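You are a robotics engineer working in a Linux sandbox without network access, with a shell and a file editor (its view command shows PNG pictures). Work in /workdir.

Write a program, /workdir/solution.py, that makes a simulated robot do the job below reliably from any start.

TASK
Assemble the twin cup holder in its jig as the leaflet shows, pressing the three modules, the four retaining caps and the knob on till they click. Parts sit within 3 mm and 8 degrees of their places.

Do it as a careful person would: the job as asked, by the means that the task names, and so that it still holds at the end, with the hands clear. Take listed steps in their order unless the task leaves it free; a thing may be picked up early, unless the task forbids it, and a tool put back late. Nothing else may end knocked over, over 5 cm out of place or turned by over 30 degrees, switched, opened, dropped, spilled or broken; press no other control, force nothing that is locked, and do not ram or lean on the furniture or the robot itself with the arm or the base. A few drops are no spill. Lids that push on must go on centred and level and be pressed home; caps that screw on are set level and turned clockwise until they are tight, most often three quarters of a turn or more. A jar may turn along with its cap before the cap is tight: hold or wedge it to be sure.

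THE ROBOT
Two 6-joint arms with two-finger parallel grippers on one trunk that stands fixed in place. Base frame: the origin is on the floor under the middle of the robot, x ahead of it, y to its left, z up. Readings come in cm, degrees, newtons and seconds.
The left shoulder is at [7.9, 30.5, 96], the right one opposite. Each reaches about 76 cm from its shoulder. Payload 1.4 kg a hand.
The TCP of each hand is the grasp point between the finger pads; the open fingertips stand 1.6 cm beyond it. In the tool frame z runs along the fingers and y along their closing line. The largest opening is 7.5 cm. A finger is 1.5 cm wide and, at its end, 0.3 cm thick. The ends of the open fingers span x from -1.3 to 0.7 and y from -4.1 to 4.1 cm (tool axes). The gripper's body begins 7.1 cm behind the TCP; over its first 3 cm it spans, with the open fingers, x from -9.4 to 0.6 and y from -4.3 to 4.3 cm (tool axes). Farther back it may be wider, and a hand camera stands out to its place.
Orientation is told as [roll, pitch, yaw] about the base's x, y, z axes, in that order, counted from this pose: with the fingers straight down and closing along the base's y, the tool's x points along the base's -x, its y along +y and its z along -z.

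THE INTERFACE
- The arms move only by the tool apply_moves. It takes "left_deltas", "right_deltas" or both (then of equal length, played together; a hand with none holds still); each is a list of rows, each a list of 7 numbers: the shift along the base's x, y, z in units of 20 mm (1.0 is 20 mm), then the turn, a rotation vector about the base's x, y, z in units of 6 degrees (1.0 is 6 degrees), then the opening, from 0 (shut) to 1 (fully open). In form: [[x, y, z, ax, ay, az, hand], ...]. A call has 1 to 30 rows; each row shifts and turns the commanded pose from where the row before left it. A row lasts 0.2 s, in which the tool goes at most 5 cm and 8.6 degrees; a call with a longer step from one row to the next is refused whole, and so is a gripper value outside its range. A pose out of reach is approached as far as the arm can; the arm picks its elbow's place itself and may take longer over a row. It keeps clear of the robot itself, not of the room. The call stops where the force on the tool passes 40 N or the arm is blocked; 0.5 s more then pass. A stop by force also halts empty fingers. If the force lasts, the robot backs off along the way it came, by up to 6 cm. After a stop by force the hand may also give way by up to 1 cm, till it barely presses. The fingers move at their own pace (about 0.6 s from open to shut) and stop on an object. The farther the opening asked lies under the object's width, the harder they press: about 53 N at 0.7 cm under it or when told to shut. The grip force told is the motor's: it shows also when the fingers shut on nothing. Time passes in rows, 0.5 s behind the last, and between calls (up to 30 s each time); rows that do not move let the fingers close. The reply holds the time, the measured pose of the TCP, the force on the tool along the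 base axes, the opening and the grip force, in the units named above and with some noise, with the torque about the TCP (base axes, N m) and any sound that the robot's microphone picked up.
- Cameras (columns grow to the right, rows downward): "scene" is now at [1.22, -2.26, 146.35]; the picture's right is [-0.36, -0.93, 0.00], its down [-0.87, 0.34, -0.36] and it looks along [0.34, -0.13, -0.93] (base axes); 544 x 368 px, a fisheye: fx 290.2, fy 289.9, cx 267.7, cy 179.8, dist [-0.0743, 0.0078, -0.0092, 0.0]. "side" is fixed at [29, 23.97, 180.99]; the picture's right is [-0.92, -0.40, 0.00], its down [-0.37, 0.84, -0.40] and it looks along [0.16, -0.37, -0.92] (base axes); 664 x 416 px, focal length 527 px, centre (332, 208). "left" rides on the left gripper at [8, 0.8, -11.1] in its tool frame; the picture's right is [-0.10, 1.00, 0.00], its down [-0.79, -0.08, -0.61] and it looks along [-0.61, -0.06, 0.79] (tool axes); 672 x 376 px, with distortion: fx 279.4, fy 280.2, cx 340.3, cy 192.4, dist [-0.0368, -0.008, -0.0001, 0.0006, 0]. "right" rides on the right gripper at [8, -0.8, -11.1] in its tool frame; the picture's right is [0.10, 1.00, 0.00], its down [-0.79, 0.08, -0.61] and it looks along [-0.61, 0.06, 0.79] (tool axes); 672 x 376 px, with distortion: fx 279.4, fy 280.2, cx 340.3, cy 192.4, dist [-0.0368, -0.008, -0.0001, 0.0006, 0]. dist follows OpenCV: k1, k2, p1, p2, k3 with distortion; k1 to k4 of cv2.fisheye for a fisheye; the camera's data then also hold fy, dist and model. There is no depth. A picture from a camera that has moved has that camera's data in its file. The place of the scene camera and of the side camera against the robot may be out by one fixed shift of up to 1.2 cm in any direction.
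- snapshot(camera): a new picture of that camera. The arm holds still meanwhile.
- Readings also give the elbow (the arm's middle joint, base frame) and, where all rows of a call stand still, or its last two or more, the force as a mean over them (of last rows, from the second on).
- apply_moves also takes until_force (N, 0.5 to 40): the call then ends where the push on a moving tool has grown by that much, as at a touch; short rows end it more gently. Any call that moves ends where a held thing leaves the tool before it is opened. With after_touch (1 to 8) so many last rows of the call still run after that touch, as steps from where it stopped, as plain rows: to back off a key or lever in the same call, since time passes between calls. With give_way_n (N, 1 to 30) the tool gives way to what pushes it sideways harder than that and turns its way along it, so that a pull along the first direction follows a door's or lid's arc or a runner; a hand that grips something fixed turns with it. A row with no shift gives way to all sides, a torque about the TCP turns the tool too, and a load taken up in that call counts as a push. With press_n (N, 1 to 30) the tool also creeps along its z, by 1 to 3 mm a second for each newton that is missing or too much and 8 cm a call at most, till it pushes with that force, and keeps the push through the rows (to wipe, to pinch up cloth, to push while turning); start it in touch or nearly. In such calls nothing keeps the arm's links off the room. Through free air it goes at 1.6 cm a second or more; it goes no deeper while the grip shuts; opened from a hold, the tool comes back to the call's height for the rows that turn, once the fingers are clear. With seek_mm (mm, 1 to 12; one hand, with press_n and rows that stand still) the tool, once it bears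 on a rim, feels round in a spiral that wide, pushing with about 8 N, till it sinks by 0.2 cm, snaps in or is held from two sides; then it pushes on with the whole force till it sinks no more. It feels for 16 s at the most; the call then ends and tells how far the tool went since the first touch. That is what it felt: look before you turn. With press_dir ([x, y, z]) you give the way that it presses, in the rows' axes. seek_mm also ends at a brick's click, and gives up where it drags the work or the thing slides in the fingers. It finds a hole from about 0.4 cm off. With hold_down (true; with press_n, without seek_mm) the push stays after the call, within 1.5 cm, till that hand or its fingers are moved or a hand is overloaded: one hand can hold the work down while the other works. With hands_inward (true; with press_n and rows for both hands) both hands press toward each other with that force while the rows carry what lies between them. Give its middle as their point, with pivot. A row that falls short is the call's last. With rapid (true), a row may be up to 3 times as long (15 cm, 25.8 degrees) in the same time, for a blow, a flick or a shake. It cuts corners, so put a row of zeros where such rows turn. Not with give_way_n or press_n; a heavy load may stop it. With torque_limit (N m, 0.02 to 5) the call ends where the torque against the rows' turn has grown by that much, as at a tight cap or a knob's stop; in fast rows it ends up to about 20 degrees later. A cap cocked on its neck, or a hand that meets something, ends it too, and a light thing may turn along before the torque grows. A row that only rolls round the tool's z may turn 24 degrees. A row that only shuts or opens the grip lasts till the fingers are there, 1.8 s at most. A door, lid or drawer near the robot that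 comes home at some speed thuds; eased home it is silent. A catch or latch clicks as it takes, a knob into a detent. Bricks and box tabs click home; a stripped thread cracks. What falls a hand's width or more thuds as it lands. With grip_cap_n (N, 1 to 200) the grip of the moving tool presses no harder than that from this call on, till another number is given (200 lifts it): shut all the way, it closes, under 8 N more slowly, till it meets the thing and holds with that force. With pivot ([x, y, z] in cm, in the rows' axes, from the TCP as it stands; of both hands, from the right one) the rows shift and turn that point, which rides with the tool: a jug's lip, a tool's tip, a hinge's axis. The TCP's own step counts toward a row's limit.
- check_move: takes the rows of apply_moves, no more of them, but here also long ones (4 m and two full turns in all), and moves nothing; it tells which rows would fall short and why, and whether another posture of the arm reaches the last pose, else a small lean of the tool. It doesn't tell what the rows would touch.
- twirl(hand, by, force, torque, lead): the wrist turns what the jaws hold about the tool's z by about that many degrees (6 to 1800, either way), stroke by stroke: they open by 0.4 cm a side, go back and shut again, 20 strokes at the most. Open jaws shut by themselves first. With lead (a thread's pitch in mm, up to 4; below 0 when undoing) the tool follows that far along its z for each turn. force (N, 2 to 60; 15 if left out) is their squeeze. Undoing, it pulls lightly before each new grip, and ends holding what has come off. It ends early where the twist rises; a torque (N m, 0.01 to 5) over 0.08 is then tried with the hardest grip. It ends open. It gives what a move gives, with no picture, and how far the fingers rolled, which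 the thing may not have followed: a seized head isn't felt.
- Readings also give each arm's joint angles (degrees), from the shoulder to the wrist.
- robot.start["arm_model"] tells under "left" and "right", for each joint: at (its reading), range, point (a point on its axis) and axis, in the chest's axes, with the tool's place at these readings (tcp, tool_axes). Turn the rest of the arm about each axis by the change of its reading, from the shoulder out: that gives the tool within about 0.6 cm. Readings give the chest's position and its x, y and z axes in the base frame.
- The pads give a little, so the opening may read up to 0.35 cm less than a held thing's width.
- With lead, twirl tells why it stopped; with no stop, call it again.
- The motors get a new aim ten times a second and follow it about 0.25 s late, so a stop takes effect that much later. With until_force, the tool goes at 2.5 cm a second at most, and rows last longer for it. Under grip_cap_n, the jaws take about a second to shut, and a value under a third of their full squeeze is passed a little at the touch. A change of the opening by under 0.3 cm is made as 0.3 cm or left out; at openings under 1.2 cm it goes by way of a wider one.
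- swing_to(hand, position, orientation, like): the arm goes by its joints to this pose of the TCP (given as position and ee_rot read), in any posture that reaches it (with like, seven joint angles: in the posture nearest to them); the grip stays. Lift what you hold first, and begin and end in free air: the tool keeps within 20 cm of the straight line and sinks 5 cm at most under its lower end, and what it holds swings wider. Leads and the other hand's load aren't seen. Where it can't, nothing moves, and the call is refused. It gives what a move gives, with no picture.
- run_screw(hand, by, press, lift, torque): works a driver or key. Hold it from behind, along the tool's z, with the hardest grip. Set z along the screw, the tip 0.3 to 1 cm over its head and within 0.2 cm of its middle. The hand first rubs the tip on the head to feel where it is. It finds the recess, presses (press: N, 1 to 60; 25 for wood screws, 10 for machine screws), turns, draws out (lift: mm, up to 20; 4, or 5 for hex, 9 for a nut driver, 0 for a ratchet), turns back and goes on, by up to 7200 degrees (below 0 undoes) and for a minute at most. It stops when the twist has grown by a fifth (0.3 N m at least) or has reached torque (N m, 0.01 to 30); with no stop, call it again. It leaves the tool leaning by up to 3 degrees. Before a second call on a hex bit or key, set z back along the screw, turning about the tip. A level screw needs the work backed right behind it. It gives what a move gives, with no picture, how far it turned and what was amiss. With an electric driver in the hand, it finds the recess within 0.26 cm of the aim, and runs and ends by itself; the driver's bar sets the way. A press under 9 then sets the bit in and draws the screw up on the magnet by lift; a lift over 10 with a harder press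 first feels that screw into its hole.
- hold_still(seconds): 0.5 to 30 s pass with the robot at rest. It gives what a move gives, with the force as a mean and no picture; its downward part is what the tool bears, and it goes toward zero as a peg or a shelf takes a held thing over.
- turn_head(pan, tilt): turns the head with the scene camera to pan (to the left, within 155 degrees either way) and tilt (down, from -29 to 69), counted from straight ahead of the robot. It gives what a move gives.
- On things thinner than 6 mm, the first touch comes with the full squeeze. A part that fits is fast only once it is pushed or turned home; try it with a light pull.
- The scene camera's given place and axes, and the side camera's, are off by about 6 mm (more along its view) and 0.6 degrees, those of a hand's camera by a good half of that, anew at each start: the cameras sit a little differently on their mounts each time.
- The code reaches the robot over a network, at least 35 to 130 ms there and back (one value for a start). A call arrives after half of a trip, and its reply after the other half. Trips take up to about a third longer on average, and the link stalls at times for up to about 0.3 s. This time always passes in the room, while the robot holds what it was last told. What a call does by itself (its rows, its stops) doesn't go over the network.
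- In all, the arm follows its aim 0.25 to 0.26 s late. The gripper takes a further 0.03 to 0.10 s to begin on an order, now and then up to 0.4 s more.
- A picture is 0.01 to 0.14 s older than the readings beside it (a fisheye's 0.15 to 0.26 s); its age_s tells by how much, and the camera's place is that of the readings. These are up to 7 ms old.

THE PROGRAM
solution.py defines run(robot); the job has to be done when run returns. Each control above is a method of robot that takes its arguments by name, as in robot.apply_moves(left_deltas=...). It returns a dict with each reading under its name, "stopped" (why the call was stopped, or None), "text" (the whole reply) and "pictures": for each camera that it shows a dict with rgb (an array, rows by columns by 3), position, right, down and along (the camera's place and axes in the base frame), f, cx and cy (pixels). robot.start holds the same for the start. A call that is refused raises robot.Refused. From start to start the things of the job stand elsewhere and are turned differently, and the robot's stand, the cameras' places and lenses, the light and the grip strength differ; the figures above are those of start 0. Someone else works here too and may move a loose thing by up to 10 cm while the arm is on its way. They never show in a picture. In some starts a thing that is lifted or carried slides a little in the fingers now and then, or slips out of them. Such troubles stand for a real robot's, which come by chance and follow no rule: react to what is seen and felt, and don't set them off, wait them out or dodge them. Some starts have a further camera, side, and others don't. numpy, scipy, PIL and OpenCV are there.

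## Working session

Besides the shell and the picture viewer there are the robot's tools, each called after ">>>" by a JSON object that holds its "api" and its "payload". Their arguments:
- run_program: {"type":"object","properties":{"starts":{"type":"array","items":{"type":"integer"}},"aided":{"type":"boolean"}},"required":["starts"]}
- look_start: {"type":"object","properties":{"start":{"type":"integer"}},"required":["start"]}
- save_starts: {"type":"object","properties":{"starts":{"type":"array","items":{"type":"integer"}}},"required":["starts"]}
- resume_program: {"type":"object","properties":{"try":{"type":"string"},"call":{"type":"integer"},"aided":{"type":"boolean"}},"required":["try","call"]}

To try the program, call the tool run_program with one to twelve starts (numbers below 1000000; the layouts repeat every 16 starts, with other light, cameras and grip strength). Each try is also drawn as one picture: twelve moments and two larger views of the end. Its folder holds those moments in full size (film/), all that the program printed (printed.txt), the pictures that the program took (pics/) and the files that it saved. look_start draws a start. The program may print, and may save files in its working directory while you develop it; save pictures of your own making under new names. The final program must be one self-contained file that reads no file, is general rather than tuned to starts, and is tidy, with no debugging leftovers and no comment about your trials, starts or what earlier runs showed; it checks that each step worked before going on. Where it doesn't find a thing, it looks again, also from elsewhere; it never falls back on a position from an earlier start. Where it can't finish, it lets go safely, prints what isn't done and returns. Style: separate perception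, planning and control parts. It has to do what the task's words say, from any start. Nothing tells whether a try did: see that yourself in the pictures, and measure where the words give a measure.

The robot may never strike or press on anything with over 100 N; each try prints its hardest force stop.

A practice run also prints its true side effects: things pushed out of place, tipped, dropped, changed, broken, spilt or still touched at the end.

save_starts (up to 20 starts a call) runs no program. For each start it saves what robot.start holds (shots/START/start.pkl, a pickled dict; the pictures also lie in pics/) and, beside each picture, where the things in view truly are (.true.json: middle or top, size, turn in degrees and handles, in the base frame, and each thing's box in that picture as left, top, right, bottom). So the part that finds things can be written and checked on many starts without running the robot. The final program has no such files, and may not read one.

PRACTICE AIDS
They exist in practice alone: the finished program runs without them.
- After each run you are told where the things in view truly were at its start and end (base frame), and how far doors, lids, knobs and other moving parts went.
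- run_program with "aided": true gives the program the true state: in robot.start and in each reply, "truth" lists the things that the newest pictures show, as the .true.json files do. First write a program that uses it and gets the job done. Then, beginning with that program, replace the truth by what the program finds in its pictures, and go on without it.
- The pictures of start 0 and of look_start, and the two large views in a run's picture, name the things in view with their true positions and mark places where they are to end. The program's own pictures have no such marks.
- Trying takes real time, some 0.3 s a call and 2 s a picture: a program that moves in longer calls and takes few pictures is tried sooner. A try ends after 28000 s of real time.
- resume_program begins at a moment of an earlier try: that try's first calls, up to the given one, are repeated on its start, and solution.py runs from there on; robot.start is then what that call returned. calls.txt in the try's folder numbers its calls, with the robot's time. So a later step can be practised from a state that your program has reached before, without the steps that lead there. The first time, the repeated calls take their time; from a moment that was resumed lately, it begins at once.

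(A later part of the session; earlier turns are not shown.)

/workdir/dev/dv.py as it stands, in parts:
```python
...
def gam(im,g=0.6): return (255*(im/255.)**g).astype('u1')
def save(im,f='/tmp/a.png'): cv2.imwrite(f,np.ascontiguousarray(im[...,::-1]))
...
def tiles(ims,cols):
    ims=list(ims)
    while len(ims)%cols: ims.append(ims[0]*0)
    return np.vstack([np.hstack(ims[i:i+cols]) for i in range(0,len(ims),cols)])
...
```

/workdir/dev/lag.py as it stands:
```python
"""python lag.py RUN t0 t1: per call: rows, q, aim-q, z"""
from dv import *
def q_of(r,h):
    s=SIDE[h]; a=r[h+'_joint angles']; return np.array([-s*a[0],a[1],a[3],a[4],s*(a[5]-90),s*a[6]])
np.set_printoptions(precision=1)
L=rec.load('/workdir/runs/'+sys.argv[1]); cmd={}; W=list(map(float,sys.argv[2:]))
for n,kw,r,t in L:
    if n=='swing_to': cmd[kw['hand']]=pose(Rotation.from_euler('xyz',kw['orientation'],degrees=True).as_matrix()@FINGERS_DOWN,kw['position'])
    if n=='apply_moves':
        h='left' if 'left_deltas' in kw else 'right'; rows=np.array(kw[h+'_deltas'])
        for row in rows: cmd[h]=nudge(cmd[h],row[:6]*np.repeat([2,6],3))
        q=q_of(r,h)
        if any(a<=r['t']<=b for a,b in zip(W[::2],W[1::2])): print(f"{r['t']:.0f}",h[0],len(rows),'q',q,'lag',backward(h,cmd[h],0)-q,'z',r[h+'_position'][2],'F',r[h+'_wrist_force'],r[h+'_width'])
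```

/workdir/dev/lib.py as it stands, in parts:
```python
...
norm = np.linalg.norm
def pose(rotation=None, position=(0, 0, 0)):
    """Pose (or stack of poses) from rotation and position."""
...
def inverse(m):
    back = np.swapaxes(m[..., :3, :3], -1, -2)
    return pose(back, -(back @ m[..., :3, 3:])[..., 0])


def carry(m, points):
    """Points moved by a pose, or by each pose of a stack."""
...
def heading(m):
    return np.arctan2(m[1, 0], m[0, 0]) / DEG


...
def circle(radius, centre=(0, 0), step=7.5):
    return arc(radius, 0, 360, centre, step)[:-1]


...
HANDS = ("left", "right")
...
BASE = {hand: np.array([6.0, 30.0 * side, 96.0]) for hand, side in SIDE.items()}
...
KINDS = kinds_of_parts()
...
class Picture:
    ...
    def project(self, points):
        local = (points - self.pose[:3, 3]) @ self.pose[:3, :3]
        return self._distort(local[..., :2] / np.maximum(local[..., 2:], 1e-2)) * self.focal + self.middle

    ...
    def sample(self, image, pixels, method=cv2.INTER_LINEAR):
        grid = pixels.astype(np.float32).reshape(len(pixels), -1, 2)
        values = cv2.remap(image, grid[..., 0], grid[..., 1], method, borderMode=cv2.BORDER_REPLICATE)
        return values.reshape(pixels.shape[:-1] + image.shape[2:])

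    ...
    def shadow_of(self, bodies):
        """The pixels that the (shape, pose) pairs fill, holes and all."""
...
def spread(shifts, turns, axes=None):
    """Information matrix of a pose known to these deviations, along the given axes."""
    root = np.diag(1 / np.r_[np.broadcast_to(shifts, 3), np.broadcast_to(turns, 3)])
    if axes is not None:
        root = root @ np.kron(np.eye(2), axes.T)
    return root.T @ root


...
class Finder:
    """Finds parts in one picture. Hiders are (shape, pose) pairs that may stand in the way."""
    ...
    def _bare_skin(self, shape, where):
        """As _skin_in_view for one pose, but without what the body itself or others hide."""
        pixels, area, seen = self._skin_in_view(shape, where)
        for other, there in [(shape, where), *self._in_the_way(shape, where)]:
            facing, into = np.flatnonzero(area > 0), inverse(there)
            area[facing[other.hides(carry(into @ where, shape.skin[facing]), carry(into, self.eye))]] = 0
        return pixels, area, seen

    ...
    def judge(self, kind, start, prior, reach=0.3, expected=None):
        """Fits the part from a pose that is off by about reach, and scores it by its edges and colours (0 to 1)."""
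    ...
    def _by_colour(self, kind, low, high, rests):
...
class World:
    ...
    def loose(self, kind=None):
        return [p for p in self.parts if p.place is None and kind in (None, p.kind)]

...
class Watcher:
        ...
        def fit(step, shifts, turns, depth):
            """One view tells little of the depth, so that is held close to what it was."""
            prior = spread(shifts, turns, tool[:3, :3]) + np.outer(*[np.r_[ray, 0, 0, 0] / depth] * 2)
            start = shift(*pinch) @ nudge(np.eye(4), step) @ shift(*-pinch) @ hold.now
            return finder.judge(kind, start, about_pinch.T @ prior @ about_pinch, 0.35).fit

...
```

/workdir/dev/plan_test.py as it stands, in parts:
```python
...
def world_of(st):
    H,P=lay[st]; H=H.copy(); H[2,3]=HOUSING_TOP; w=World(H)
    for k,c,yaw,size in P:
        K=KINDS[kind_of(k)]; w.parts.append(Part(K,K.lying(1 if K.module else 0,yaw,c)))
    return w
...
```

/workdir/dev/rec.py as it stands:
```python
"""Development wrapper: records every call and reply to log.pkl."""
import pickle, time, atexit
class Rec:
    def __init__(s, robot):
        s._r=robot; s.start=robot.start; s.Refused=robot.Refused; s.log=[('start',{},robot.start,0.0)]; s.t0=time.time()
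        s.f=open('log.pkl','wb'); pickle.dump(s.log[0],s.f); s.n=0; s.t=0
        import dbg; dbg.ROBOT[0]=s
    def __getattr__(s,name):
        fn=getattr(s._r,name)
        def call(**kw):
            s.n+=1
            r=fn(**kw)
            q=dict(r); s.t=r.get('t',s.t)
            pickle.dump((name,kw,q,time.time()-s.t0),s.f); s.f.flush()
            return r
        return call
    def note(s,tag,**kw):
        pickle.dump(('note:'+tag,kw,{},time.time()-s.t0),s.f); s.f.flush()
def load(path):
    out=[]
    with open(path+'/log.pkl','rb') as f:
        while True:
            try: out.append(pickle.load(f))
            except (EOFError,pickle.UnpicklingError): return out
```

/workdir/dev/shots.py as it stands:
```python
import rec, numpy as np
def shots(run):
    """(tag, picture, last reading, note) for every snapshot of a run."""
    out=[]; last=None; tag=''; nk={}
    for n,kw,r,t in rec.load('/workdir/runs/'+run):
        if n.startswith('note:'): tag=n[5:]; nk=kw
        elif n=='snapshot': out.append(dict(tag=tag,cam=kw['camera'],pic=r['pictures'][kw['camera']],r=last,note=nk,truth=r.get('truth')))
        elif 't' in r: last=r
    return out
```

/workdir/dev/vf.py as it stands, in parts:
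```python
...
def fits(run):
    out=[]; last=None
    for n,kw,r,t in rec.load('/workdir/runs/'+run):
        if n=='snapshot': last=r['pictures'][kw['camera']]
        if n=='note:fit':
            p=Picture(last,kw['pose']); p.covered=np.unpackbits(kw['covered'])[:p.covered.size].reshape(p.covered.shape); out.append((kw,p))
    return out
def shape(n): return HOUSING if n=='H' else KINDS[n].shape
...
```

```bash
cd /workdir/dev && awk '$1>735 && $1<920' /workdir/runs/019_start4/out.txt | grep -v -E "    trim|TEXT (chest|head|hardest|stops so|left joints|right joints|stopped)" | tr -s ' ' | cut -c1-150 | head -60; cat vf.py; cat t6.py
```

```text
737 touch [.06 -.06 -.43]
738 sunk [-.02 -.03 -.85]
739 anchor #158 .92 507 [-.08 .06 -.11 -.01 .10 .10]
739 held #159 .50 24 [-.02 .01 -.02 -.00 -.00 .00]
739 seen [.02 .05 -.74]
739 ATTEMPT lamp 0 True True
743 anchor #160 .94 544 [.04 .02 .09 .04 -.18 -.02]
743 placed #161 .90 .93 58 [-.00 -.02 1.50 -.18 -1.15 .42]
746 anchor #162 .93 365 [-.02 -.10 .02 .01 .11 .01]
753 poke right 1.29 15.00 [.09 -.20 .58]
754 press 10 1.48 [-3.7, -1.6, 11.3] 0 [-.05 5.00 1.42 .71 -.20 .07]
756 TEXT heard snap
756 press 18 .76 [-1.2, -.4, 18.8] 1 [.02 6.59 3.30 1.48 -.53 .20]
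760 anchor #163 .97 349 [-.04 .14 .02 -.02 -.10 .13]
760 placed #164 .66 .88 48 [.00 -.00 -.06 -.01 .15 -.08]
760 DONE lamp
760 STATE 477 cpu 53.58
760 plan charger left lean 60 25 cost 15.48 place None .00 pad [.00 .00 .90]
770 anchor #165 .82 227 [.01 -.24 .13 -.22 -.27 -.11]
770 locate charger #166 A .32 .00 .30 [-1.59 -1.77 -2.95 72.87 -52.85 -4.77]
770 SETBACK Setback('a charger is not where it should be')
774 anchor #167 .89 133 [-.16 -.13 .24 -.18 .28 -.02]
774 cand charger .81 .15 [-4.43 -14.87 -5.29] False
774 plan charger left lean 50 30 cost 8.46 place None .00 pad [.00 .00 2.00]
779 locate charger #168 .78 20.63 .15 [-.24 -.02 .01 -.08 .00 -.32]
783 at [-.15 -.05 .08 -.21 .52 .17]
784 grip 2.31 2.40
786 slipped .61 .54
786 held #169 .61 61 [-.04 -.03 -.03 -.00 -.01 -.04]
795 set [-.13 -.02 -.18 .23 .29 -.21]
799 plan charger right lean 15 15 cost .74 place 0 1.00 pad [.00 .00 2.00]
806 anchor #170 .97 287 [.01 .01 -.05 .31 .05 .12]
806 locate charger #171 A .51 11.85 1.00 [-.29 -.63 1.02 .37 .10 87.64]
806 plan charger right lean 15 15 cost .74 place 0 1.00 pad [.00 .00 2.00]
808 anchor #172 .93 299 [.07 -.05 .06 .33 -.01 .10]
808 locate charger #173 A .52 11.83 1.00 [-.45 -.42 1.01 .24 .25 -.98]
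814 at [.18 -.01 .11 -.10 -.23 -.11]
815 grip 2.31 2.00
818 SETBACK Setback('the grip missed a charger')
818 plan charger right lean 15 15 cost .74 place 0 1.00 pad [.00 .00 2.00]
819 anchor #174 .95 302 [-.02 .11 -.01 .28 -.01 .26]
819 locate charger #175 A .45 11.87 1.00 [-.40 -.49 1.00 .24 .26 -1.22]
819 SETBACK Setback('a charger is not where it should be')
821 anchor #176 .98 358 [.01 .05 -.08 .45 .12 .19]
821 cand charger .36 .76 [-14.95 -11.85 -4.85] False
824 anchor #177 .94 214 [-.05 .01 -.10 .40 .29 .22]
824 cand charger .33 .76 [-14.95 -11.85 -4.85] False
830 anchor #178 .80 200 [-.03 .10 .03 .34 .14 .20]
830 cand charger .34 .76 [-14.95 -11.85 -4.85] False
838 anchor #179 .94 139 [-.26 .02 .12 -.28 .10 -.17]
841 anchor #180 .95 174 [-.11 .03 -.16 -.04 .19 -.17]
843 anchor #181 .91 428 [-.18 -.02 -.39 .27 .15 -.20]
845 anchor #182 .95 109 [-.05 .14 -.47 -.04 .34 -.41]
847 anchor #183 .91 414 [.03 -.00 -.26 .28 .06 .06]
853 anchor #184 .95 378 [-.01 .03 .03 .10 -.14 .17]
855 anchor #185 .91 336 [-.07 -.01 -.03 .10 .10 .16]
858 anchor #186 .96 448 [-.07 -.11 -.09 -.21 -.01 .22]
860 anchor #187 .96 252 [-.10 -.06 -.11 -.41 -.09 .12]
862 anchor #188 .95 569 [-.05 -.03 -.01 -.12 .03 .13]
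864 anchor #189 .95 568 [-.04 .02 -.01 .03 -.06 .16]
"""python vf.py RUN idx,idx,... [half] [nomarks]: crops of the fits noted in a run"""
from dv import *
def fits(run):
    out=[]; last=None
    for n,kw,r,t in rec.load('/workdir/runs/'+run):
        if n=='snapshot': last=r['pictures'][kw['camera']]
        if n=='note:fit':
            p=Picture(last,kw['pose']); p.covered=np.unpackbits(kw['covered'])[:p.covered.size].reshape(p.covered.shape); out.append((kw,p))
    return out
def shape(n): return HOUSING if n=='H' else KINDS[n].shape
def view(kw,p,half=None,size=330,mk=True,text=''):
    B=[(shape(n),w) for n,w in kw['bodies']]; s,w=B[0]
    M=[marks(p,a,b,c,[x for x in B if x[0] is not a]) for (a,b),c in zip(B,[(255,0,255),(0,255,0),(0,255,255)]*3)] if mk else []
    return upright(p,carry(w,s.centre),half or s.radius*1.3+1,size,M,text+kw['what'],up=(0,0,1) if abs(unit(w[:3,3]-p.pose[:3,3])[2])<.97 else -p.pose[:3,1])
if __name__=='__main__':
    ims=[]
    for spec in sys.argv[1].split('+'):
        run,idx=spec.split(':'); F=fits(run)
        for i in (range(len(F)) if idx=='all' else map(int,idx.split(','))): ims.append(view(*F[i],float(sys.argv[2]) if len(sys.argv)>2 and float(sys.argv[2]) else None,int(sys.argv[4]) if len(sys.argv)>4 else 330,len(sys.argv)<4 or sys.argv[3]=='1',f'{i} '))
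    save(tiles(ims,min(len(ims),4 if len(ims)<13 else 6)))
from vf import *
F=fits(sys.argv[1]); ims=[]
print([(i,kw['what']) for i,(kw,p) in enumerate(F) if kw['bodies'][0][0]=='bezel'])
def sup(p,shape,w,k=1.):
    i=edges_in_view(p,shape,w); P=carry(w,shape.points[i]); px,n=p.normals(P,shape.tangents[i]@w[:3,:3].T); o,st=p.find_edges(px,n,2)
    good=(abs(o)<.7)&(st>EDGE_FLOOR); weak=(abs(o)<.7)&~good
    im=cv2.resize(gam(p.rgb,.55),None,fx=k,fy=k,interpolation=cv2.INTER_CUBIC)
    for m,c in ((good,(0,255,0)),(weak,(255,255,0)),(~good&~weak,(255,0,0))):
        for u in px[m]: cv2.circle(im,(int((u[0]+.5)*k*8-4),int((u[1]+.5)*k*8-4)),6,c,-1,cv2.LINE_AA,3)
    return im
for i in map(int,sys.argv[2].split(',')):
    kw,p=F[i]; n,w=kw['bodies'][0]; ims.append(sup(p,shape(n),w,float(sys.argv[3])))
save(tiles(ims,2 if len(ims)>1 else 1))
```

```bash
cd /workdir/dev && python3 vf.py 019_start4:166,168,169,171,173,175 4 1 330
```

```text
(no output)
```

View /tmp/a.png

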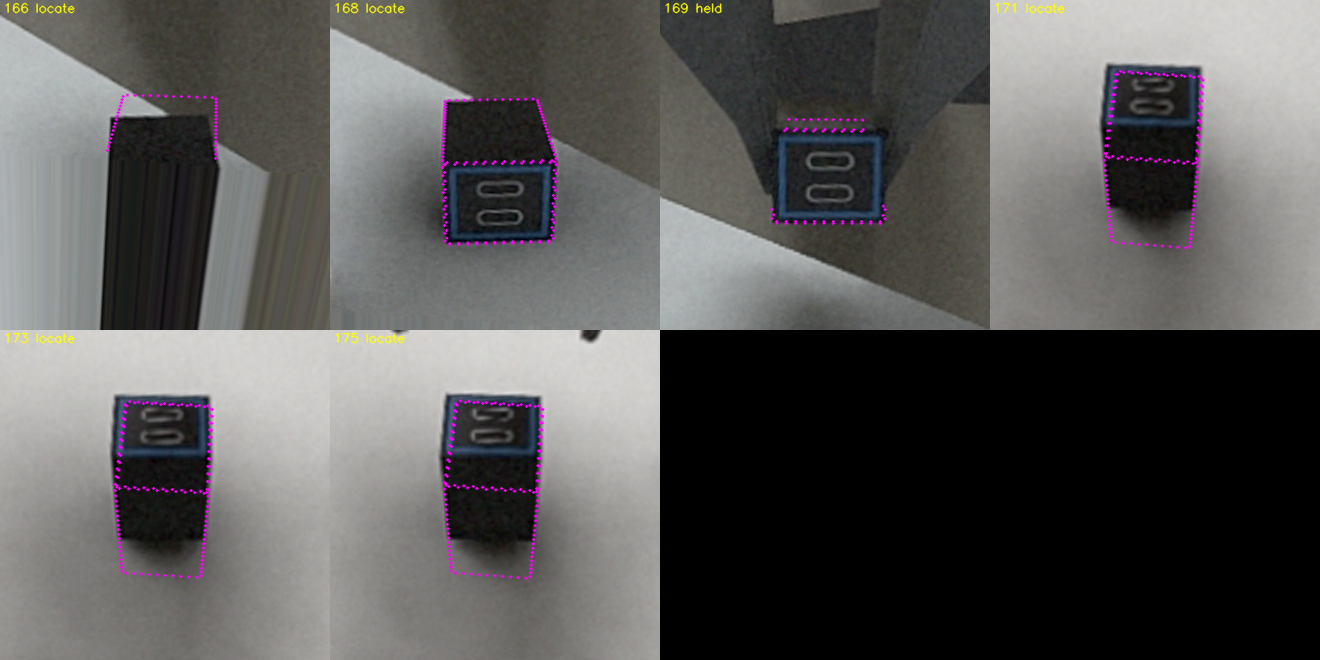

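```bash
cd /workdir/dev && cat dv.py | head -40; cat > t9.py <<'E'
from vf import *
F=fits('019_start4'); kw,p=F[171]; K=KINDS['charger']; w=kw['bodies'][0][1]
f=Finder(p,[])
print(w[:3,3], p.pose[:3,3])
T=[r for n,kw_,r,t in rec.load('/workdir/runs/019_start4') if isinstance(r,dict) and 'truth' in r and 800<r.get('t',0)<808]
print([t for t in T[-1]['truth'] if 'charg' in t['name']] if T else None)
for st in f._by_colour(K,w[:2,3]-3,w[:2,3]+3,range(4)):
    for s in st:
        j=f.judge(K,s,spread((1,1,.25),(.7,.7,12)),.4); print(np.round(s[:3,3],2),np.round(s[:3,2],1),round(heading(s)),'->',np.round(j.fit.pose[:3,3],2),round(heading(j.fit.pose)),round(j.score,2),round(j.fit.support,2))
im=np.hstack([p.rgb,(np.array([[200,200,200],[0,0,0],[255,128,0],[255,255,0],[0,255,0],[0,0,255]],np.uint8)[f.colours])]); save(im)
E
python3 t9.py
```

```text
"""Development helpers."""
import sys; sys.path.insert(0,'/workdir/dev')
from lib import *
from shots import shots
import rec, pickle, time
np.set_printoptions(precision=2,suppress=True,linewidth=170)
def gam(im,g=0.6): return (255*(im/255.)**g).astype('u1')
def save(im,f='/tmp/a.png'): cv2.imwrite(f,np.ascontiguousarray(im[...,::-1]))
def told(r,h): return pose(Rotation.from_euler('xyz',r[h+'_ee_rot'],degrees=True).as_matrix()@FINGERS_DOWN,r[h+'_position'])
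def tiles(ims,cols):
    ims=list(ims)
    while len(ims)%cols: ims.append(ims[0]*0)
    return np.vstack([np.hstack(ims[i:i+cols]) for i in range(0,len(ims),cols)])
def crop(pic,centre,half,size=300,marks=(),text='',g=.7):
    """zoomed crop round a 3-D point; marks: list of (points3d, colour)"""
    c=pic.project(np.array(centre,float)); w=half*280/norm(centre-pic.pose[:3,3]); k=size/(2*w)
    M=np.array([[k,0,size/2-k*c[0]],[0,k,size/2-k*c[1]]]); im=cv2.warpAffine(gam(pic.rgb,g),M,(size,size),flags=cv2.INTER_CUBIC)
    for P,col in marks:
        if len(P):
            for u in pic.project(P)@M[:,:2].T+M[:,2]:
                if np.abs(u).max()<5000: cv2.circle(im,(int(u[0]*8),int(u[1]*8)),8,col,-1,cv2.LINE_AA,3)
    for i,t in enumerate(text.split('\n')): cv2.putText(im,t,(3,12+13*i),0,.42,(255,255,0),1,cv2.LINE_AA)
    return im
def marks(pic,shape,where,col=(255,0,255),others=()): return (carry(where,shape.points[edges_in_view(pic,shape,where,others)]),col)
def upright(pic,centre,half,size=300,marks=(),text='',g=.7,up=(0,0,1),gain=1.):
    """virtual pinhole view aimed at a 3-D point, with 'up' upward"""
    centre=np.array(centre,float); e=pic.pose[:3,3]; z=unit(centre-e); x=unit(np.cross(z,up)); y=np.cross(z,x); d=norm(centre-e)
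    u=(np.arange(size)-size/2+.5)/size*2*half; P=centre+u[None,:,None]*x+u[:,None,None]*y
    im=gam(np.clip(pic.sample(pic.rgb,pic.project(P),cv2.INTER_CUBIC)*gain,0,255),g)
    for Q,col in marks:
        if len(Q):
            v=np.asarray(Q)-e; v=np.c_[v@x,v@y]/(v@z)[:,None]*d/half*size/2+size/2-.5
            for w in v:
                if np.abs(w).max()<5000: cv2.circle(im,(int(w[0]*8),int(w[1]*8)),7,col,-1,cv2.LINE_AA,3)
    for i,t in enumerate(text.split('\n')): cv2.putText(im,t,(3,12+13*i),0,.42,(255,255,0),1,cv2.LINE_AA)
    return im
def escore(pic,shape,where,others=(),cap=.08,mean=False):
    i=edges_in_view(pic,shape,where,others)
    if len(i)<2: return 0.
    px,n=pic.normals(carry(where,shape.points[i]),shape.tangents[i]@where[:3,:3].T)
[38.59  7.3  75.02] [31.67 -0.14 92.62]
[{'name': 'black charger module', 'centre': [38.8, 8.0, 76.0], 'size': [2.4, 2.0, 4.0], 'yaw': -45.0, 'tilt': 0, 'foot_top_z': [74.0, 78.0]}]
[39.1   7.71 78.  ] [ 0. -0. -1.] 30 -> [38.61  7.3  78.83] 42 0.51 0.56
[38.28  6.98 75.  ] [0.7 0.7 0. ] -45 -> [38.08  7.02 74.98] -48 0.39 0.44
[39.02  7.78 78.  ] [ 0. -0. -1.] 60 -> [38.52  7.49 78.78] 54 0.41 0.47
[39.05  7.71 78.  ] [ 0.  0. -1.] 105 -> [39.46  8.19 77.31] 102 0.3 0.36
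[38.19  6.88 75.2 ] [0.7 0.7 0. ] 45 -> [37.98  6.68 75.84] 31 0.4 0.42
[39.01  7.76 78.  ] [ 0.  0. -1.] 150 -> [39.37  8.36 77.22] 142 0.44 0.47
```

View /tmp/a.png

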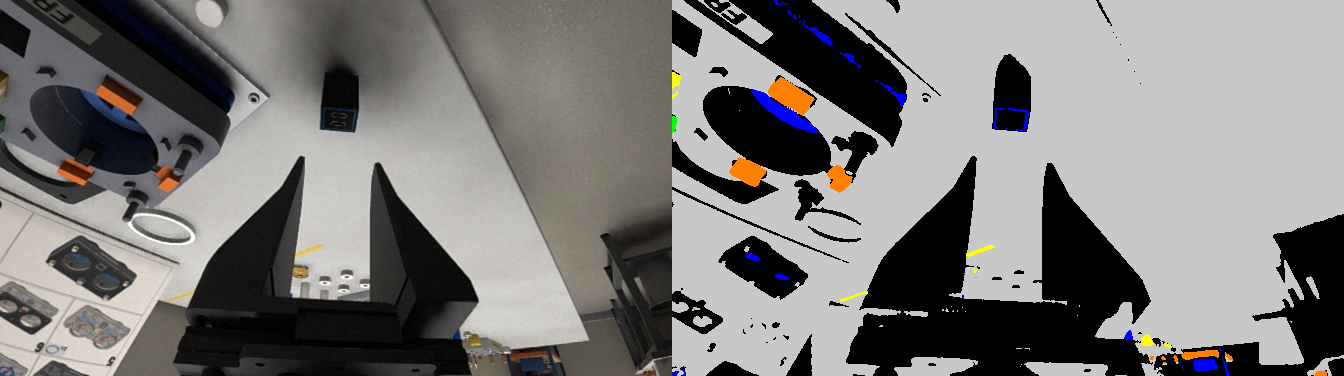

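```bash
cd /workdir/dev && cat > t9.py <<'E'
from vf import *
import glob
for d in sorted(glob.glob('/workdir/runs/019_*')+glob.glob('/workdir/runs/018_*')):
    F=fits(d.split('/')[-1]); out=[]
    for i,(kw,p) in enumerate(F):
        n,w=kw['bodies'][0]
        if n in('charger','bezel') and kw['what']=='locate':
            f=Finder(p,[]); K=KINDS[n]
            j=f.judge(K,w,spread((1,1,.25),(.7,.7,12)),.1)
            if j.fit.support<.6: continue
            tone=cv2.GaussianBlur(p.tone,(0,0),.7); value=tone.max(2)
            around=cv2.resize(cv2.morphologyEx(cv2.resize(value,None,fx=.25,fy=.25,interpolation=cv2.INTER_AREA),cv2.MORPH_CLOSE,np.ones((25,25),np.uint8)),value.shape[::-1])
            r=value/around; px,area,seen=f._bare_skin(K.shape,w); m=(area>0)&(K.shape.colours=='dark')
            v=p.sample(r,px[m]); sh=p.shadow_of([(K.shape,w)]).astype('u1'); ring=(cv2.dilate(sh,np.ones((21,21),'u1'))>cv2.dilate(sh,np.ones((7,7),'u1')))&(p.covered==0)
            out.append(f"{n[0]}{i}:{np.percentile(v,50):.2f}/{np.percentile(v,85):.2f}|{np.percentile(r[ring],3):.2f} s{j.score:.2f}/{j.fit.support:.2f}")
    print(d[-10:],*out)
E
python3 t9.py
```

```text
018_start0 c68:0.18/0.21|0.68 s0.85/0.86 c71:0.35/0.47|0.35 s0.94/0.94 c74:0.20/0.37|0.27 s0.69/0.81 b94:0.26/0.32|0.40 s0.76/0.78
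018_start1
18_start10 b67:0.28/0.35|0.88 s0.72/0.74
018_start2
018_start6
018_start8 c20:0.23/0.29|0.49 s0.88/0.89 c23:0.21/0.35|0.44 s0.66/0.80 c26:0.22/0.46|0.26 s0.62/0.75
019_start0 c174:0.18/0.21|0.72 s0.86/0.87 c176:0.13/0.18|0.45 s0.58/0.69 c178:0.21/0.54|0.58 s0.48/0.68 c196:0.11/0.36|0.50 s0.76/0.91 c197:0.21/0.37|0.48 s0.74/0.89 b229:0.27/0.37|0.25 s0.69/0.76
19_start10 c170:0.20/0.30|0.37 s0.88/0.89 c172:0.17/0.20|0.25 s0.77/0.88 b216:0.28/0.82|0.45 s0.29/0.61 b219:0.28/0.75|0.50 s0.43/0.76 b222:0.28/0.76|0.54 s0.43/0.81 b225:0.28/0.75|0.52 s0.39/0.76 b228:0.28/0.45|0.47 s0.60/0.70
019_start2 c184:0.19/0.36|0.50 s0.67/0.72 c185:0.10/0.24|0.35 s0.78/0.78 c188:0.22/0.43|0.29 s0.59/0.76 b259:0.32/0.39|0.29 s0.60/0.61 b260:0.32/0.38|0.16 s0.63/0.64 b263:0.26/0.32|0.91 s0.74/0.75 b264:0.27/0.37|0.80 s0.72/0.73
019_start4 c168:0.19/0.27|0.41 s0.62/0.70
019_start6 c175:0.14/0.23|0.42 s0.71/0.89 c177:0.26/0.63|0.62 s0.67/0.87 c180:0.23/0.38|0.23 s0.68/0.81 b219:0.30/0.38|0.30 s0.58/0.63 b250:0.31/0.46|0.13 s0.60/0.64
019_start9 c172:0.10/0.18|0.39 s0.77/0.77 c174:0.17/0.26|0.28 s0.75/0.90 c177:0.09/0.25|0.32 s0.84/0.95 b210:0.30/0.40|0.69 s0.66/0.75
```

```bash
cd /workdir/dev && awk '$1>1115 && $1<1165' /workdir/runs/019_start9/out.txt | grep -v -E "    trim|TEXT (chest|head|hardest|stops so|left joints|right joints|stopped)" | tr -s ' ' | cut -c1-150 | head -40; grep -E "cand (cap|knob)" /workdir/runs/019_start9/out.txt | head -14 | tr -s ' '
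```

```text
1120 set [.16 -.21 -.09 -.61 -.71 .00]
1124 plan cap right lean 15 15 cost .17 place 1 .00 pad [.00 .00 .75]
1131 anchor #246 .70 163 [-.08 -.11 .02 .45 .01 .12]
1131 locate cap #247 A .00 1.00 .30 [.00 .00 .00 .00 .00 .00]
1131 SETBACK Setback('a cap is not where it should be')
1135 anchor #248 .65 625 [-.34 -.29 -.05 -.60 .63 .17]
1135 cand cap .85 1.00 [27.58 -7.97 -5.57] True
1135 cand cap .80 1.00 [15.83 -3.13 -5.58] False
1135 cand cap .33 1.00 [12.50 5.45 -5.39] False
1135 cand cap .28 1.00 [10.79 -6.47 -5.37] False
1135 plan cap right lean 15 15 cost .17 place 1 .00 pad [.00 .00 .75]
1140 anchor #249 .66 176 [-.03 -.12 .00 .37 -.00 .21]
1140 locate cap #250 A .00 1.00 .30 [.00 .00 .00 .00 .00 .00]
1140 SETBACK Setback('a cap is not where it should be')
1146 anchor #251 .66 604 [-.23 -.29 -.18 -.53 .54 .18]
1146 cand cap .86 1.00 [27.57 -8.01 -5.46] True
1146 cand cap .78 1.00 [15.82 -3.08 -5.64] False
1146 cand cap .41 1.00 [11.99 -4.84 -5.41] False
1146 cand cap .32 1.00 [11.60 5.45 -5.42] False
1146 plan cap right lean 15 15 cost .17 place 1 .00 pad [.00 .00 .75]
1151 anchor #252 .64 200 [-.04 -.09 .01 .22 -.20 .22]
1151 locate cap #253 A .37 1.00 .30 [-1.08 -3.09 .07 .02 .02 -.00]
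1151 SETBACK Setback('a cap is not where it should be')
1156 anchor #254 .67 596 [-.28 -.25 -.20 -.48 .56 .25]
1156 cand cap .81 1.00 [27.57 -7.99 -5.46] True
1156 cand cap .80 1.00 [15.83 -3.10 -5.62] False
1156 cand cap .41 1.00 [11.99 -5.38 -5.43] False
1156 cand cap .32 1.00 [11.60 5.48 -5.42] False
1156 plan cap right lean 15 15 cost .17 place 1 .00 pad [.00 .00 .75]
1161 anchor #255 .69 178 [-.00 -.08 .02 .29 -.14 .15]
1161 locate cap #256 A .00 1.00 .30 [.00 .00 .00 .00 .00 .00]
1161 SETBACK Setback('a cap is not where it should be')
68 cand knob .74 1.00 [-.90 -11.67 -5.43] False
68 cand knob .46 1.00 [-1.38 11.67 -5.14] True
68 cand knob .44 1.00 [-11.72 12.05 -5.11] True
68 cand knob .40 1.00 [1.63 20.07 -5.32] True
68 cand knob .39 1.00 [-11.78 18.83 -5.30] True
68 cand knob .38 1.00 [-39.64 -8.95 -5.30] False
68 cand knob .36 1.00 [-11.90 20.56 -5.45] True
68 cand knob .36 1.00 [16.02 -11.49 -5.33] False
68 cand knob .35 1.00 [-13.38 19.82 -5.21] True
68 cand knob .34 1.00 [-42.54 -8.90 -5.32] False
68 cand knob .34 1.00 [-1.87 22.27 -5.20] True
68 cand knob .33 1.00 [16.73 -5.21 -5.37] False
68 cand knob .29 1.00 [28.07 -7.96 -5.29] False
68 cand knob .24 1.00 [35.28 -1.17 -5.23] False
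```

```bash
cd /workdir/dev && cat > t10.py <<'E'
from vf import *
F=fits(sys.argv[1]); ims=[]; k=float(sys.argv[3]) if len(sys.argv)>3 else 1
for i in map(int,sys.argv[2].split(',')):
    kw,p=F[i]; im=cv2.resize(gam(p.rgb,.7),None,fx=k,fy=k,interpolation=cv2.INTER_CUBIC)
    for n,w in kw['bodies']:
        for u in p.project(carry(w,shape(n).points[::2])): 
            if np.abs(u).max()<3000: cv2.circle(im,(int((u[0]+.5)*k*8-4),int((u[1]+.5)*k*8-4)),4,(255,0,255),-1,cv2.LINE_AA,3)
    cv2.putText(im,f'{i} {kw["what"]}',(3,14),0,.5,(255,255,0),1,cv2.LINE_AA); ims.append(im)
save(tiles(ims,2 if len(ims)>1 else 1))
E
python3 t10.py 019_start9 247,248; awk '$1>1095 && $1<1125' /workdir/runs/019_start9/out.txt | grep -v -E "    trim|TEXT (chest|head|hardest|stops so|left joints|right joints|stopped)" | tr -s ' ' | cut -c1-150
```

```text
1098 anchor #242 .62 534 [.11 -.09 -.06 .25 -.19 .30]
1098 placed #243 .92 .92 62 [-.05 .05 .11 -.85 -.64 -.00]
1098 DONE cap
1098 STATE 692 cpu 69.34
1098 plan cap right lean 50 50 cost 7.04 place None .00 pad [.00 .00 .75]
1104 locate cap #244 .70 1.00 .30 [-.14 -.07 -.21 -.30 -.45 .00]
1108 at [-.26 -.01 -.65 .21 .50 .38]
1109 grip 1.46 1.60
1111 held #245 .75 51 [.02 .01 .01 .01 .00 -.01]
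1120 set [.16 -.21 -.09 -.61 -.71 .00]
1124 plan cap right lean 15 15 cost .17 place 1 .00 pad [.00 .00 .75]
```

View /tmp/a.png

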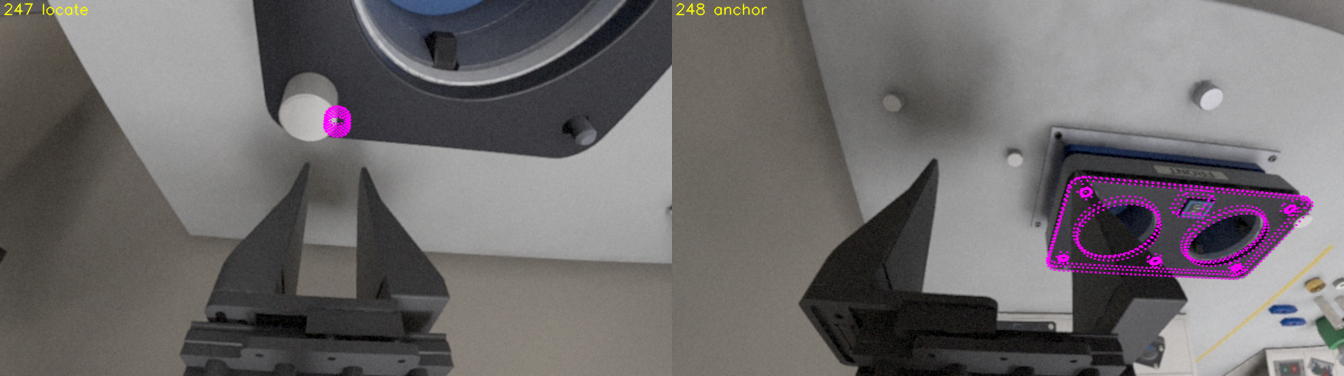

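```bash
cd /workdir/dev && awk '($1>535 && $1<640) || ($1>770 && $1<800)' /workdir/runs/019_start10/out.txt | grep -v -E "    trim|anchor|TEXT (chest|head|hardest|stops so|left joints|right joints|stopped)" | tr -s ' ' | cut -c1-200 | head -70
```

```text
536 locate dimmer #125 .74 .44 .30 [-.01 -.35 .02 -.23 .11 .47]
536 plan dimmer right lean 15 15 cost 15.74 place None .00 pad [.00 .00 2.27]
543 locate dimmer #126 .75 .68 .74 [.04 .15 .08 -.05 -.32 -.04]
547 at [-.06 -.00 .03 -.10 .67 .00]
548 grip 4.53 4.55
550 held #127 .82 78 [-.04 .07 -.04 -.07 .07 .03]
558 HALT stopped in row 2 (right hand): the held thing left the tool; the commanded pose is now the measured one [5.71 5.04 3.00 -7.46 -3.35 17.00]
559 SETBACK Halted('stopped in row 2 (right hand): the held thing left the tool; the commanded pose is now the measured one')
563 cand dimmer .73 .56 [-9.03 -17.15 -5.00] False
563 plan dimmer right lean 0 0 cost 13.62 place None .00 pad [.00 .00 1.75]
567 locate dimmer #129 .91 .64 .30 [.20 .06 -.00 -.02 -.20 .75]
572 at [.17 .02 .24 .07 -.14 -.08]
573 grip 1.71 1.80
575 held #130 .73 82 [.03 .08 .02 -.04 .07 .29]
582 set [.05 -.11 -.03 -.07 .17 -.16]
586 plan dimmer left lean 50 35 cost 8.61 place None .00 pad [.00 .00 2.25]
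594 locate dimmer #131 .83 .44 .94 [-.21 -.69 -.10 .11 -.19 -.69]
599 at [-.15 -.01 .07 .30 -.13 .65]
600 grip 1.71 1.80
602 held #132 .73 52 [-.03 .01 -.02 -.01 -.00 .01]
612 set [.17 -.01 -.13 -.26 -.57 -.17]
615 plan dimmer right lean 15 15 cost .74 place 0 1.00 pad [.00 .00 1.75]
622 locate dimmer #134 A .89 .52 1.00 [.35 .41 -.21 -.11 -.01 -.09]
627 at [-.04 .02 .06 .17 .10 -.31]
628 grip 1.71 1.80
630 held #135 .86 56 [-.07 .04 -.04 -.06 -.06 .04]
634 held #137 .73 56 [.01 .00 .00 .01 .01 -.00]
638 held #139 .77 56 [-.00 .00 -.00 .01 .00 -.01]
638 resting -.09 -.72
774 placed #165 .94 .98 60 [.02 -.01 1.56 -.22 .07 -.19]
785 poke right .22 7.50 [-.16 .37 1.07]
786 press 10 2.03 [.2, -.2, 13.0] 0 [-.03 4.37 1.67 -.87 -.04 .11]
787 press 18 1.43 [1.2, .3, 17.7] 0 [-.06 5.90 2.99 -.66 -.08 .11]
789 TEXT heard snap
789 HALT stopped in row 4 (right hand): the force on the tool passed its limit at 40 N (the readings are from after the stop); the commanded pose is now the measured one [-.14 8.08 4.49 -2.09 -.15 .06
792 placed #168 .69 .84 51 [-.01 .00 -.03 .12 -.39 .40]
792 DONE lamp
792 STATE 500 cpu 57.12
792 plan charger right lean 0 0 cost 12.58 place None .00 pad [.00 .00 2.00]
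797 locate charger #170 A .88 1.12 1.00 [.02 .19 -.19 -.09 .24 -.10]
```

```bash
cd /workdir/dev && cat > t9.py <<'E'
from plan_test import *
for st in range(16):
    w=world_of(st); b=w.loose(KINDS['bezel'])[0]; r=inverse(w.housing)@b.pose
    print(st,'H',np.round(w.housing[:2,3],1),round(heading(w.housing)),'B',np.round(b.pose[:2,3],1),'rel',np.round(r[:2,3],1),round(heading(r)),'r',[round(norm(b.pose[:2,3]-BASE[h][:2]),1) for h in HANDS])
E
python3 t9.py; for s in 0 9 10 2 6; do echo == $s; grep -E "plan bezel|grip .* (2.07|3.74|.78|2\.[0-9]+)$" /workdir/runs/019_start$s/out.txt | grep -A1 "plan bezel" | tr -s ' ' | cut -c1-130 | tail -5; done
```

```text
0 H [ 51.4 -17.3] -90 B [ 67.  -17.5] rel [ 0.2 15.6] 0 r [np.float64(77.3), np.float64(62.3)]
1 H [49.6 -6.5] -88 B [66.3 -7.3] rel [ 1.4 16.7] -8 r [np.float64(70.9), np.float64(64.4)]
2 H [49.6 -7.7] -90 B [69.9 -5.5] rel [-2.2 20.3] -2 r [np.float64(73.1), np.float64(68.4)]
3 H [ 50.5 -14.3] -90 B [ 65.4 -11.5] rel [-2.8 14.9] -1 r [np.float64(72.5), np.float64(62.2)]
4 H [50.2 -5.6] -92 B [ 66.4 -11. ] rel [ 4.8 16.4] 167 r [np.float64(73.0), np.float64(63.3)]
5 H [ 49.6 -12.5] -90 B [ 68.9 -12. ] rel [-0.5 19.3] 4 r [np.float64(75.6), np.float64(65.4)]
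6 H [ 49.6 -12.5] -90 B [ 66.1 -14. ] rel [ 1.5 16.5] -6 r [np.float64(74.5), np.float64(62.2)]
7 H [ 51.1 -13.1] -90 B [ 70.1 -14.3] rel [ 1.2 19. ] -1 r [np.float64(77.9), np.float64(66.0)]
8 H [ 50.8 -13.4] -90 B [ 67.1 -13.2] rel [-0.2 16.3] -8 r [np.float64(74.8), np.float64(63.4)]
9 H [ 49.6 -13.7] -90 B [ 67.1 -10.7] rel [-3.  17.5] 1 r [np.float64(73.4), np.float64(64.1)]
10 H [ 50.2 -23. ] -88 B [ 68.7 -22.8] rel [ 0.4 18.5] -3 r [np.float64(82.0), np.float64(63.1)]
11 H [ 51.4 -13.1] -90 B [ 68.4 -12.6] rel [-0.5 17. ] 4 r [np.float64(75.6), np.float64(64.8)]
12 H [ 49.9 -11.6] -90 B [ 67.  -12.5] rel [ 0.9 17.1] 0 r [np.float64(74.3), np.float64(63.5)]
13 H [ 51.1 -13.7] -90 B [65.1 -8.5] rel [-5.2 14. ] 2 r [np.float64(70.5), np.float64(62.9)]
14 H [50.2 -7.4] -90 B [69.  -8.3] rel [ 0.9 18.8] 13 r [np.float64(73.7), np.float64(66.6)]
15 H [ 49.3 -11.6] -90 B [ 67.2 -11.2] rel [-0.4 17.9] 2 r [np.float64(73.8), np.float64(64.0)]
== 0
1085 plan bezel right lean 8 8 cost 9.89 place 0 .00 pad [5.70 -4.87 .65]
1101 grip 2.08 2.12
== 9
966 plan bezel right lean 13 13 cost 11.29 place 0 .00 pad [5.70 -4.87 .78]
980 grip 2.07 2.17
== 10
1055 plan bezel right lean 13 13 cost 11.83 place 0 .00 pad [5.70 -4.87 .79]
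1066 plan bezel right lean 13 13 cost 11.77 place 0 .00 pad [5.70 -4.87 .79]
1077 plan bezel right lean 13 13 cost 11.86 place 0 .00 pad [5.70 -4.87 .79]
1088 plan bezel right lean 13 13 cost 11.91 place 0 .00 pad [5.70 -4.87 .79]
1102 grip 1.98 2.17
== 2
1303 grip 1.97 2.37
1319 plan bezel left lean 30 30 cost 4.97 place 0 .00 pad [.00 .00 .69]
1321 plan bezel left lean 30 30 cost 4.96 place 0 .00 pad [.00 .00 .69]
1329 grip 3.78 3.74
1431 plan bezel right lean 18 20 cost .95 place 0 .00 pad [.00 .00 .63]
== 6
1130 plan bezel right lean 35 35 cost 16.15 place 0 .00 pad [10.56 .00 .71]
1143 grip 2.02 2.37
1309 plan bezel right lean 35 35 cost 17.18 place 0 .00 pad [10.56 .00 .71]
1320 plan bezel right lean 35 35 cost 17.53 place 0 .00 pad [10.56 .00 .71]
1335 grip 1.99 2.37
```

```bash
cd /workdir/dev && awk '($1>960 && $1<1290)' /workdir/runs/019_start2/out.txt | grep -v -E "    trim|anchor|TEXT (chest|head|hardest|stops so|left joints|right joints|stopped)" | tr -s ' ' | cut -c1-100 | awk '{printf "%s | ", $0} /ATTEMPT|DONE|SETBACK/{print ""}' | cut -c1-420
```

```text
962 press 10 2.66 [.7, .8, 12.0] 0 [.09 4.44 1.59 -1.07 .27 -.25] | 963 TEXT heard snap | 963 press 18 2.00 [-.3, -1.2, 19.0] 1 [.04 5.92 2.97 -1.14 .44 -.34] | 967 placed #202 .67 .82 120 [.03 .00 -.30 -1.36 1.87 -.35] | 967 DONE charger | 
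967 STATE 607 cpu 61.31 | 967 plan ring right lean 35 35 cost 6.05 place 0 .00 pad [-2.02 3.51 .71] | 972 locate ring #203 .81 1.00 .30 [.02 .03 -.19 -.25 -.01 -.00] | 977 at [.06 .02 .15 .21 -.38 -.20] | 978 grip .46 .60 | 980 held #204 .88 382 [.15 .05 -.02 .33 .03 -.23] | 984 held #206 .94 381 [-.08 -.03 -.19 2.39 .20 -1.64] | 997 hover [.66 .15 1.27] | 1002 touch [.91 .36 .30] | 1006 stir [1.07 .24 .30] | 1010 st
1014 held #210 .90 381 [.06 .00 .11 -1.38 .10 1.01] | 1027 hover [.90 .03 .77] | 1031 touch [1.22 -.02 .45] | 1034 stir [1.27 -.02 .47] | 1038 stir [1.36 -.04 .49] | 1039 held #212 .71 384 [-.03 -.00 -.11 1.37 .98 -.87] | 1039 seen [1.36 -.11 .68] | 1039 ATTEMPT ring 1 False False | 
1042 held #214 .91 390 [.08 .00 .14 -1.73 -.00 1.29] | 1049 hover [.67 .03 .90] | 1053 touch [1.29 -.14 .58] | 1057 stir [1.36 -.11 .60] | 1061 stir [1.40 -.12 .62] | 1062 held #216 .77 391 [-.02 -.00 -.06 .74 .53 -.50] | 1062 seen [1.44 -.11 .77] | 1062 ATTEMPT ring 2 False False | 
1064 held #218 .89 391 [.04 .00 .06 -.81 .00 .62] | 1072 hover [.71 -.07 .92] | 1076 touch [1.19 -.19 .40] | 1080 stir [1.21 -.22 .42] | 1084 stir [1.27 -.28 .42] | 1084 held #220 .75 389 [-.07 -.00 -.11 1.62 1.21 -1.11] | 1084 seen [1.32 -.31 .66] | 1084 ATTEMPT ring 3 False False | 
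1086 held #222 .87 395 [.09 .00 .11 -1.50 .01 1.20] | 1094 hover [.89 .01 .96] | 1098 touch [1.31 -.16 .48] | 1102 stir [1.34 -.15 .50] | 1106 stir [1.43 -.21 .53] | 1107 slipped .69 .71 | 1107 held #224 .69 395 [-.04 -.00 -.07 .94 .66 -.68] | 1107 seen [1.48 -.33 .69] | 1107 ATTEMPT ring 4 False False | 
1110 held #226 .85 396 [.08 .01 .11 -1.36 -.04 1.11] | 1118 hover [.68 .02 .94] | 1121 touch [1.21 -.11 .57] | 1125 stir [1.23 -.09 .58] | 1129 stir [1.34 -.04 .58] | 1130 held #228 .74 397 [-.05 -.01 -.05 .89 .37 -.69] | 1130 seen [1.39 -.13 .74] | 1130 ATTEMPT ring 5 False False | 
1139 set [.33 -.26 .37 .03 -.45 -.43] | 1142 SETBACK Setback("a ring won't go into its place") | 
1142 plan ring right lean 45 45 cost 6.30 place None .00 pad [-2.02 3.51 .75] | 1144 locate ring #229 .78 1.00 .30 [-.13 .06 -.19 -.24 -.06 -.00] | 1152 at [-.21 .22 .12 -.09 .07 .34] | 1152 grip .46 .60 | 1154 held #230 .74 396 [.06 .05 -.11 .99 .43 -.99] | 1163 set [.14 -.22 -.08 -.15 -.24 -.47] | 1167 plan ring right lean 15 15 cost .14 place 1 .00 pad [-2.02 3.51 .59] | 1170 locate ring #231 .72 1.00 .30 [-.09 -.
1199 held #238 .95 321 [-.00 .00 .01 -.16 -.01 .04] | 1203 hover [.08 -.05 .39] | 1205 touch [-.09 -.01 -.42] | 1206 held #240 .94 320 [-.00 -.01 .02 -.15 -.00 .04] | 1206 seen [-.05 -.08 -.37] | 1206 ATTEMPT ring 1 True True | 
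1210 placed #242 .85 .88 373 [.03 -.08 -.01 .34 -.06 .00] | 1210 DONE ring | 
1210 STATE 765 cpu 68.23 | 1210 plan ring left lean 20 20 cost .91 place 0 .00 pad [-4.05 .00 .63] | 1217 locate ring #243 .87 1.00 .30 [-.03 .16 -.08 .08 -.04 .00] | 1222 at [.06 -.17 .15 -.15 .10 -.20] | 1223 grip .43 .60 | 1225 held #244 .89 339 [.19 -.03 .01 -.33 -.03 .12] | 1230 held #246 .93 338 [.02 -.01 -.03 .15 .16 -.06] | 1237 hover [.08 -.14 .39] | 1240 touch [-.06 -.07 -.04] | 1244 stir [.00 -.14 -.01] | 
1251 held #250 .92 335 [-.01 .00 .00 -.02 -.07 .01] | 1255 hover [.05 -.06 .22] | 1258 touch [-.04 -.09 .02] | 1262 stir [.05 -.20 .01] | 1266 stir [.07 -.23 -.03] | 1266 held #252 .90 334 [-.01 .01 -.05 -.64 -.27 .24] | 1266 seen [.22 -.12 .14] | 1266 ATTEMPT ring 1 False False | 
1268 held #254 .94 335 [-.01 -.00 .00 .12 -.08 -.04] | 1273 hover [.03 -.04 .22] | 1275 touch [-.04 .14 -.32] | 1275 held #256 .92 333 [.00 .01 .04 .32 -.00 -.11] | 1275 seen [.03 .15 -.33] | 1275 ATTEMPT ring 2 True True | 
1279 placed #258 .87 .90 396 [-.05 .13 .01 .06 -.21 .00] | 1279 DONE ring | 
1279 STATE 815 cpu 69.43 | 1279 plan bezel left lean 50 50 cost 23.20 place None .00 pad [-10.56 .00 .75] | 1285 locate bezel #259 .54 .04 .03 [.12 .64 -.21 .22 .29 .71] | 
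```

```bash
cd /workdir/dev && python3 t10.py 019_start2 206,208,244,248; awk '($1>983 && $1<1003)' /workdir/runs/019_start2/out.txt | tr -s ' ' | cut -c1-110; python3 lag.py 019_start2 984 1003 | cut -c1-150 | head -20
```

```text
984 anchor #205 .26 241 [.13 .04 .05 -1.01 -1.41 1.27]
984 held #206 .94 381 [-.08 -.03 -.19 2.39 .20 -1.64]
997 hover [.66 .15 1.27]
1002 touch [.91 .36 .30]
984 r 16 q [33.5 40.7 87.3 22.5 13.7 22.3] lag [-0.   1.5  0.9 -1.1  1.1 -0.8] z 82.82 F [-0.2, -0.2, 1.9] 0.46
986 r 8 q [32.1 41.3 86.1 22.7 17.2 20.1] lag [-0.5  2.4 -0.8  0.6  0.5 -1.2] z 83.03 F [-6.7, -2.3, 3.9] 0.46
988 r 5 q [32.1 41.3 86.2 22.7 17.  20.1] lag [-0.5  2.4  0.9  0.6 -1.2 -1.2] z 82.99 F [-1.7, 0.6, 4.1] 0.46
990 r 5 q [32.1 41.7 85.7 22.8 16.9 20. ] lag [-0.5  2.  -0.4  0.5 -1.1 -1.1] z 82.95 F [-5.5, -2.6, 3.0] 0.46
991 r 5 q [32.1 41.6 86.1 22.  16.5 20. ] lag [-0.5  2.1  1.  -0.3 -0.7 -1.1] z 82.85 F [-1.3, -0.5, 4.6] 0.46
993 r 5 q [32.1 41.6 86.2 22.  16.7 20. ] lag [-0.5  2.1  0.9  1.4  0.9 -0.2] z 82.84 F [0.1, 0.2, 4.5] 0.46
994 r 5 q [32.  41.7 86.1 22.  16.9 20.1] lag [-0.4  2.   1.   1.4  0.7 -0.2] z 82.83 F [-1.9, 0.4, 4.0] 0.46
996 r 5 q [32.  41.7 86.1 22.  16.7 19.9] lag [-0.4  2.   1.   1.4 -0.8 -1. ] z 82.81 F [-1.9, -0.1, 4.5] 0.46
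997 r 5 q [32.  41.7 86.2 22.  16.8 20.3] lag [-0.4  2.   0.9  1.4 -0.1  0.5] z 82.8 F [-1.3, 1.4, 4.6] 0.46
1000 r 8 q [32.1 42.4 86.1 21.2 16.8 20.3] lag [-0.   3.   0.3  1.1  0.  -0.2] z 82.38 F [-5.3, -2.4, 4.8] 0.46
1002 r 7 q [32.2 43.1 86.1 20.6 16.9 20.3] lag [-0.   2.9  0.5  1.6 -0.1 -0.3] z 81.83 F [-3.7, -1.3, 5.1] 0.51
```

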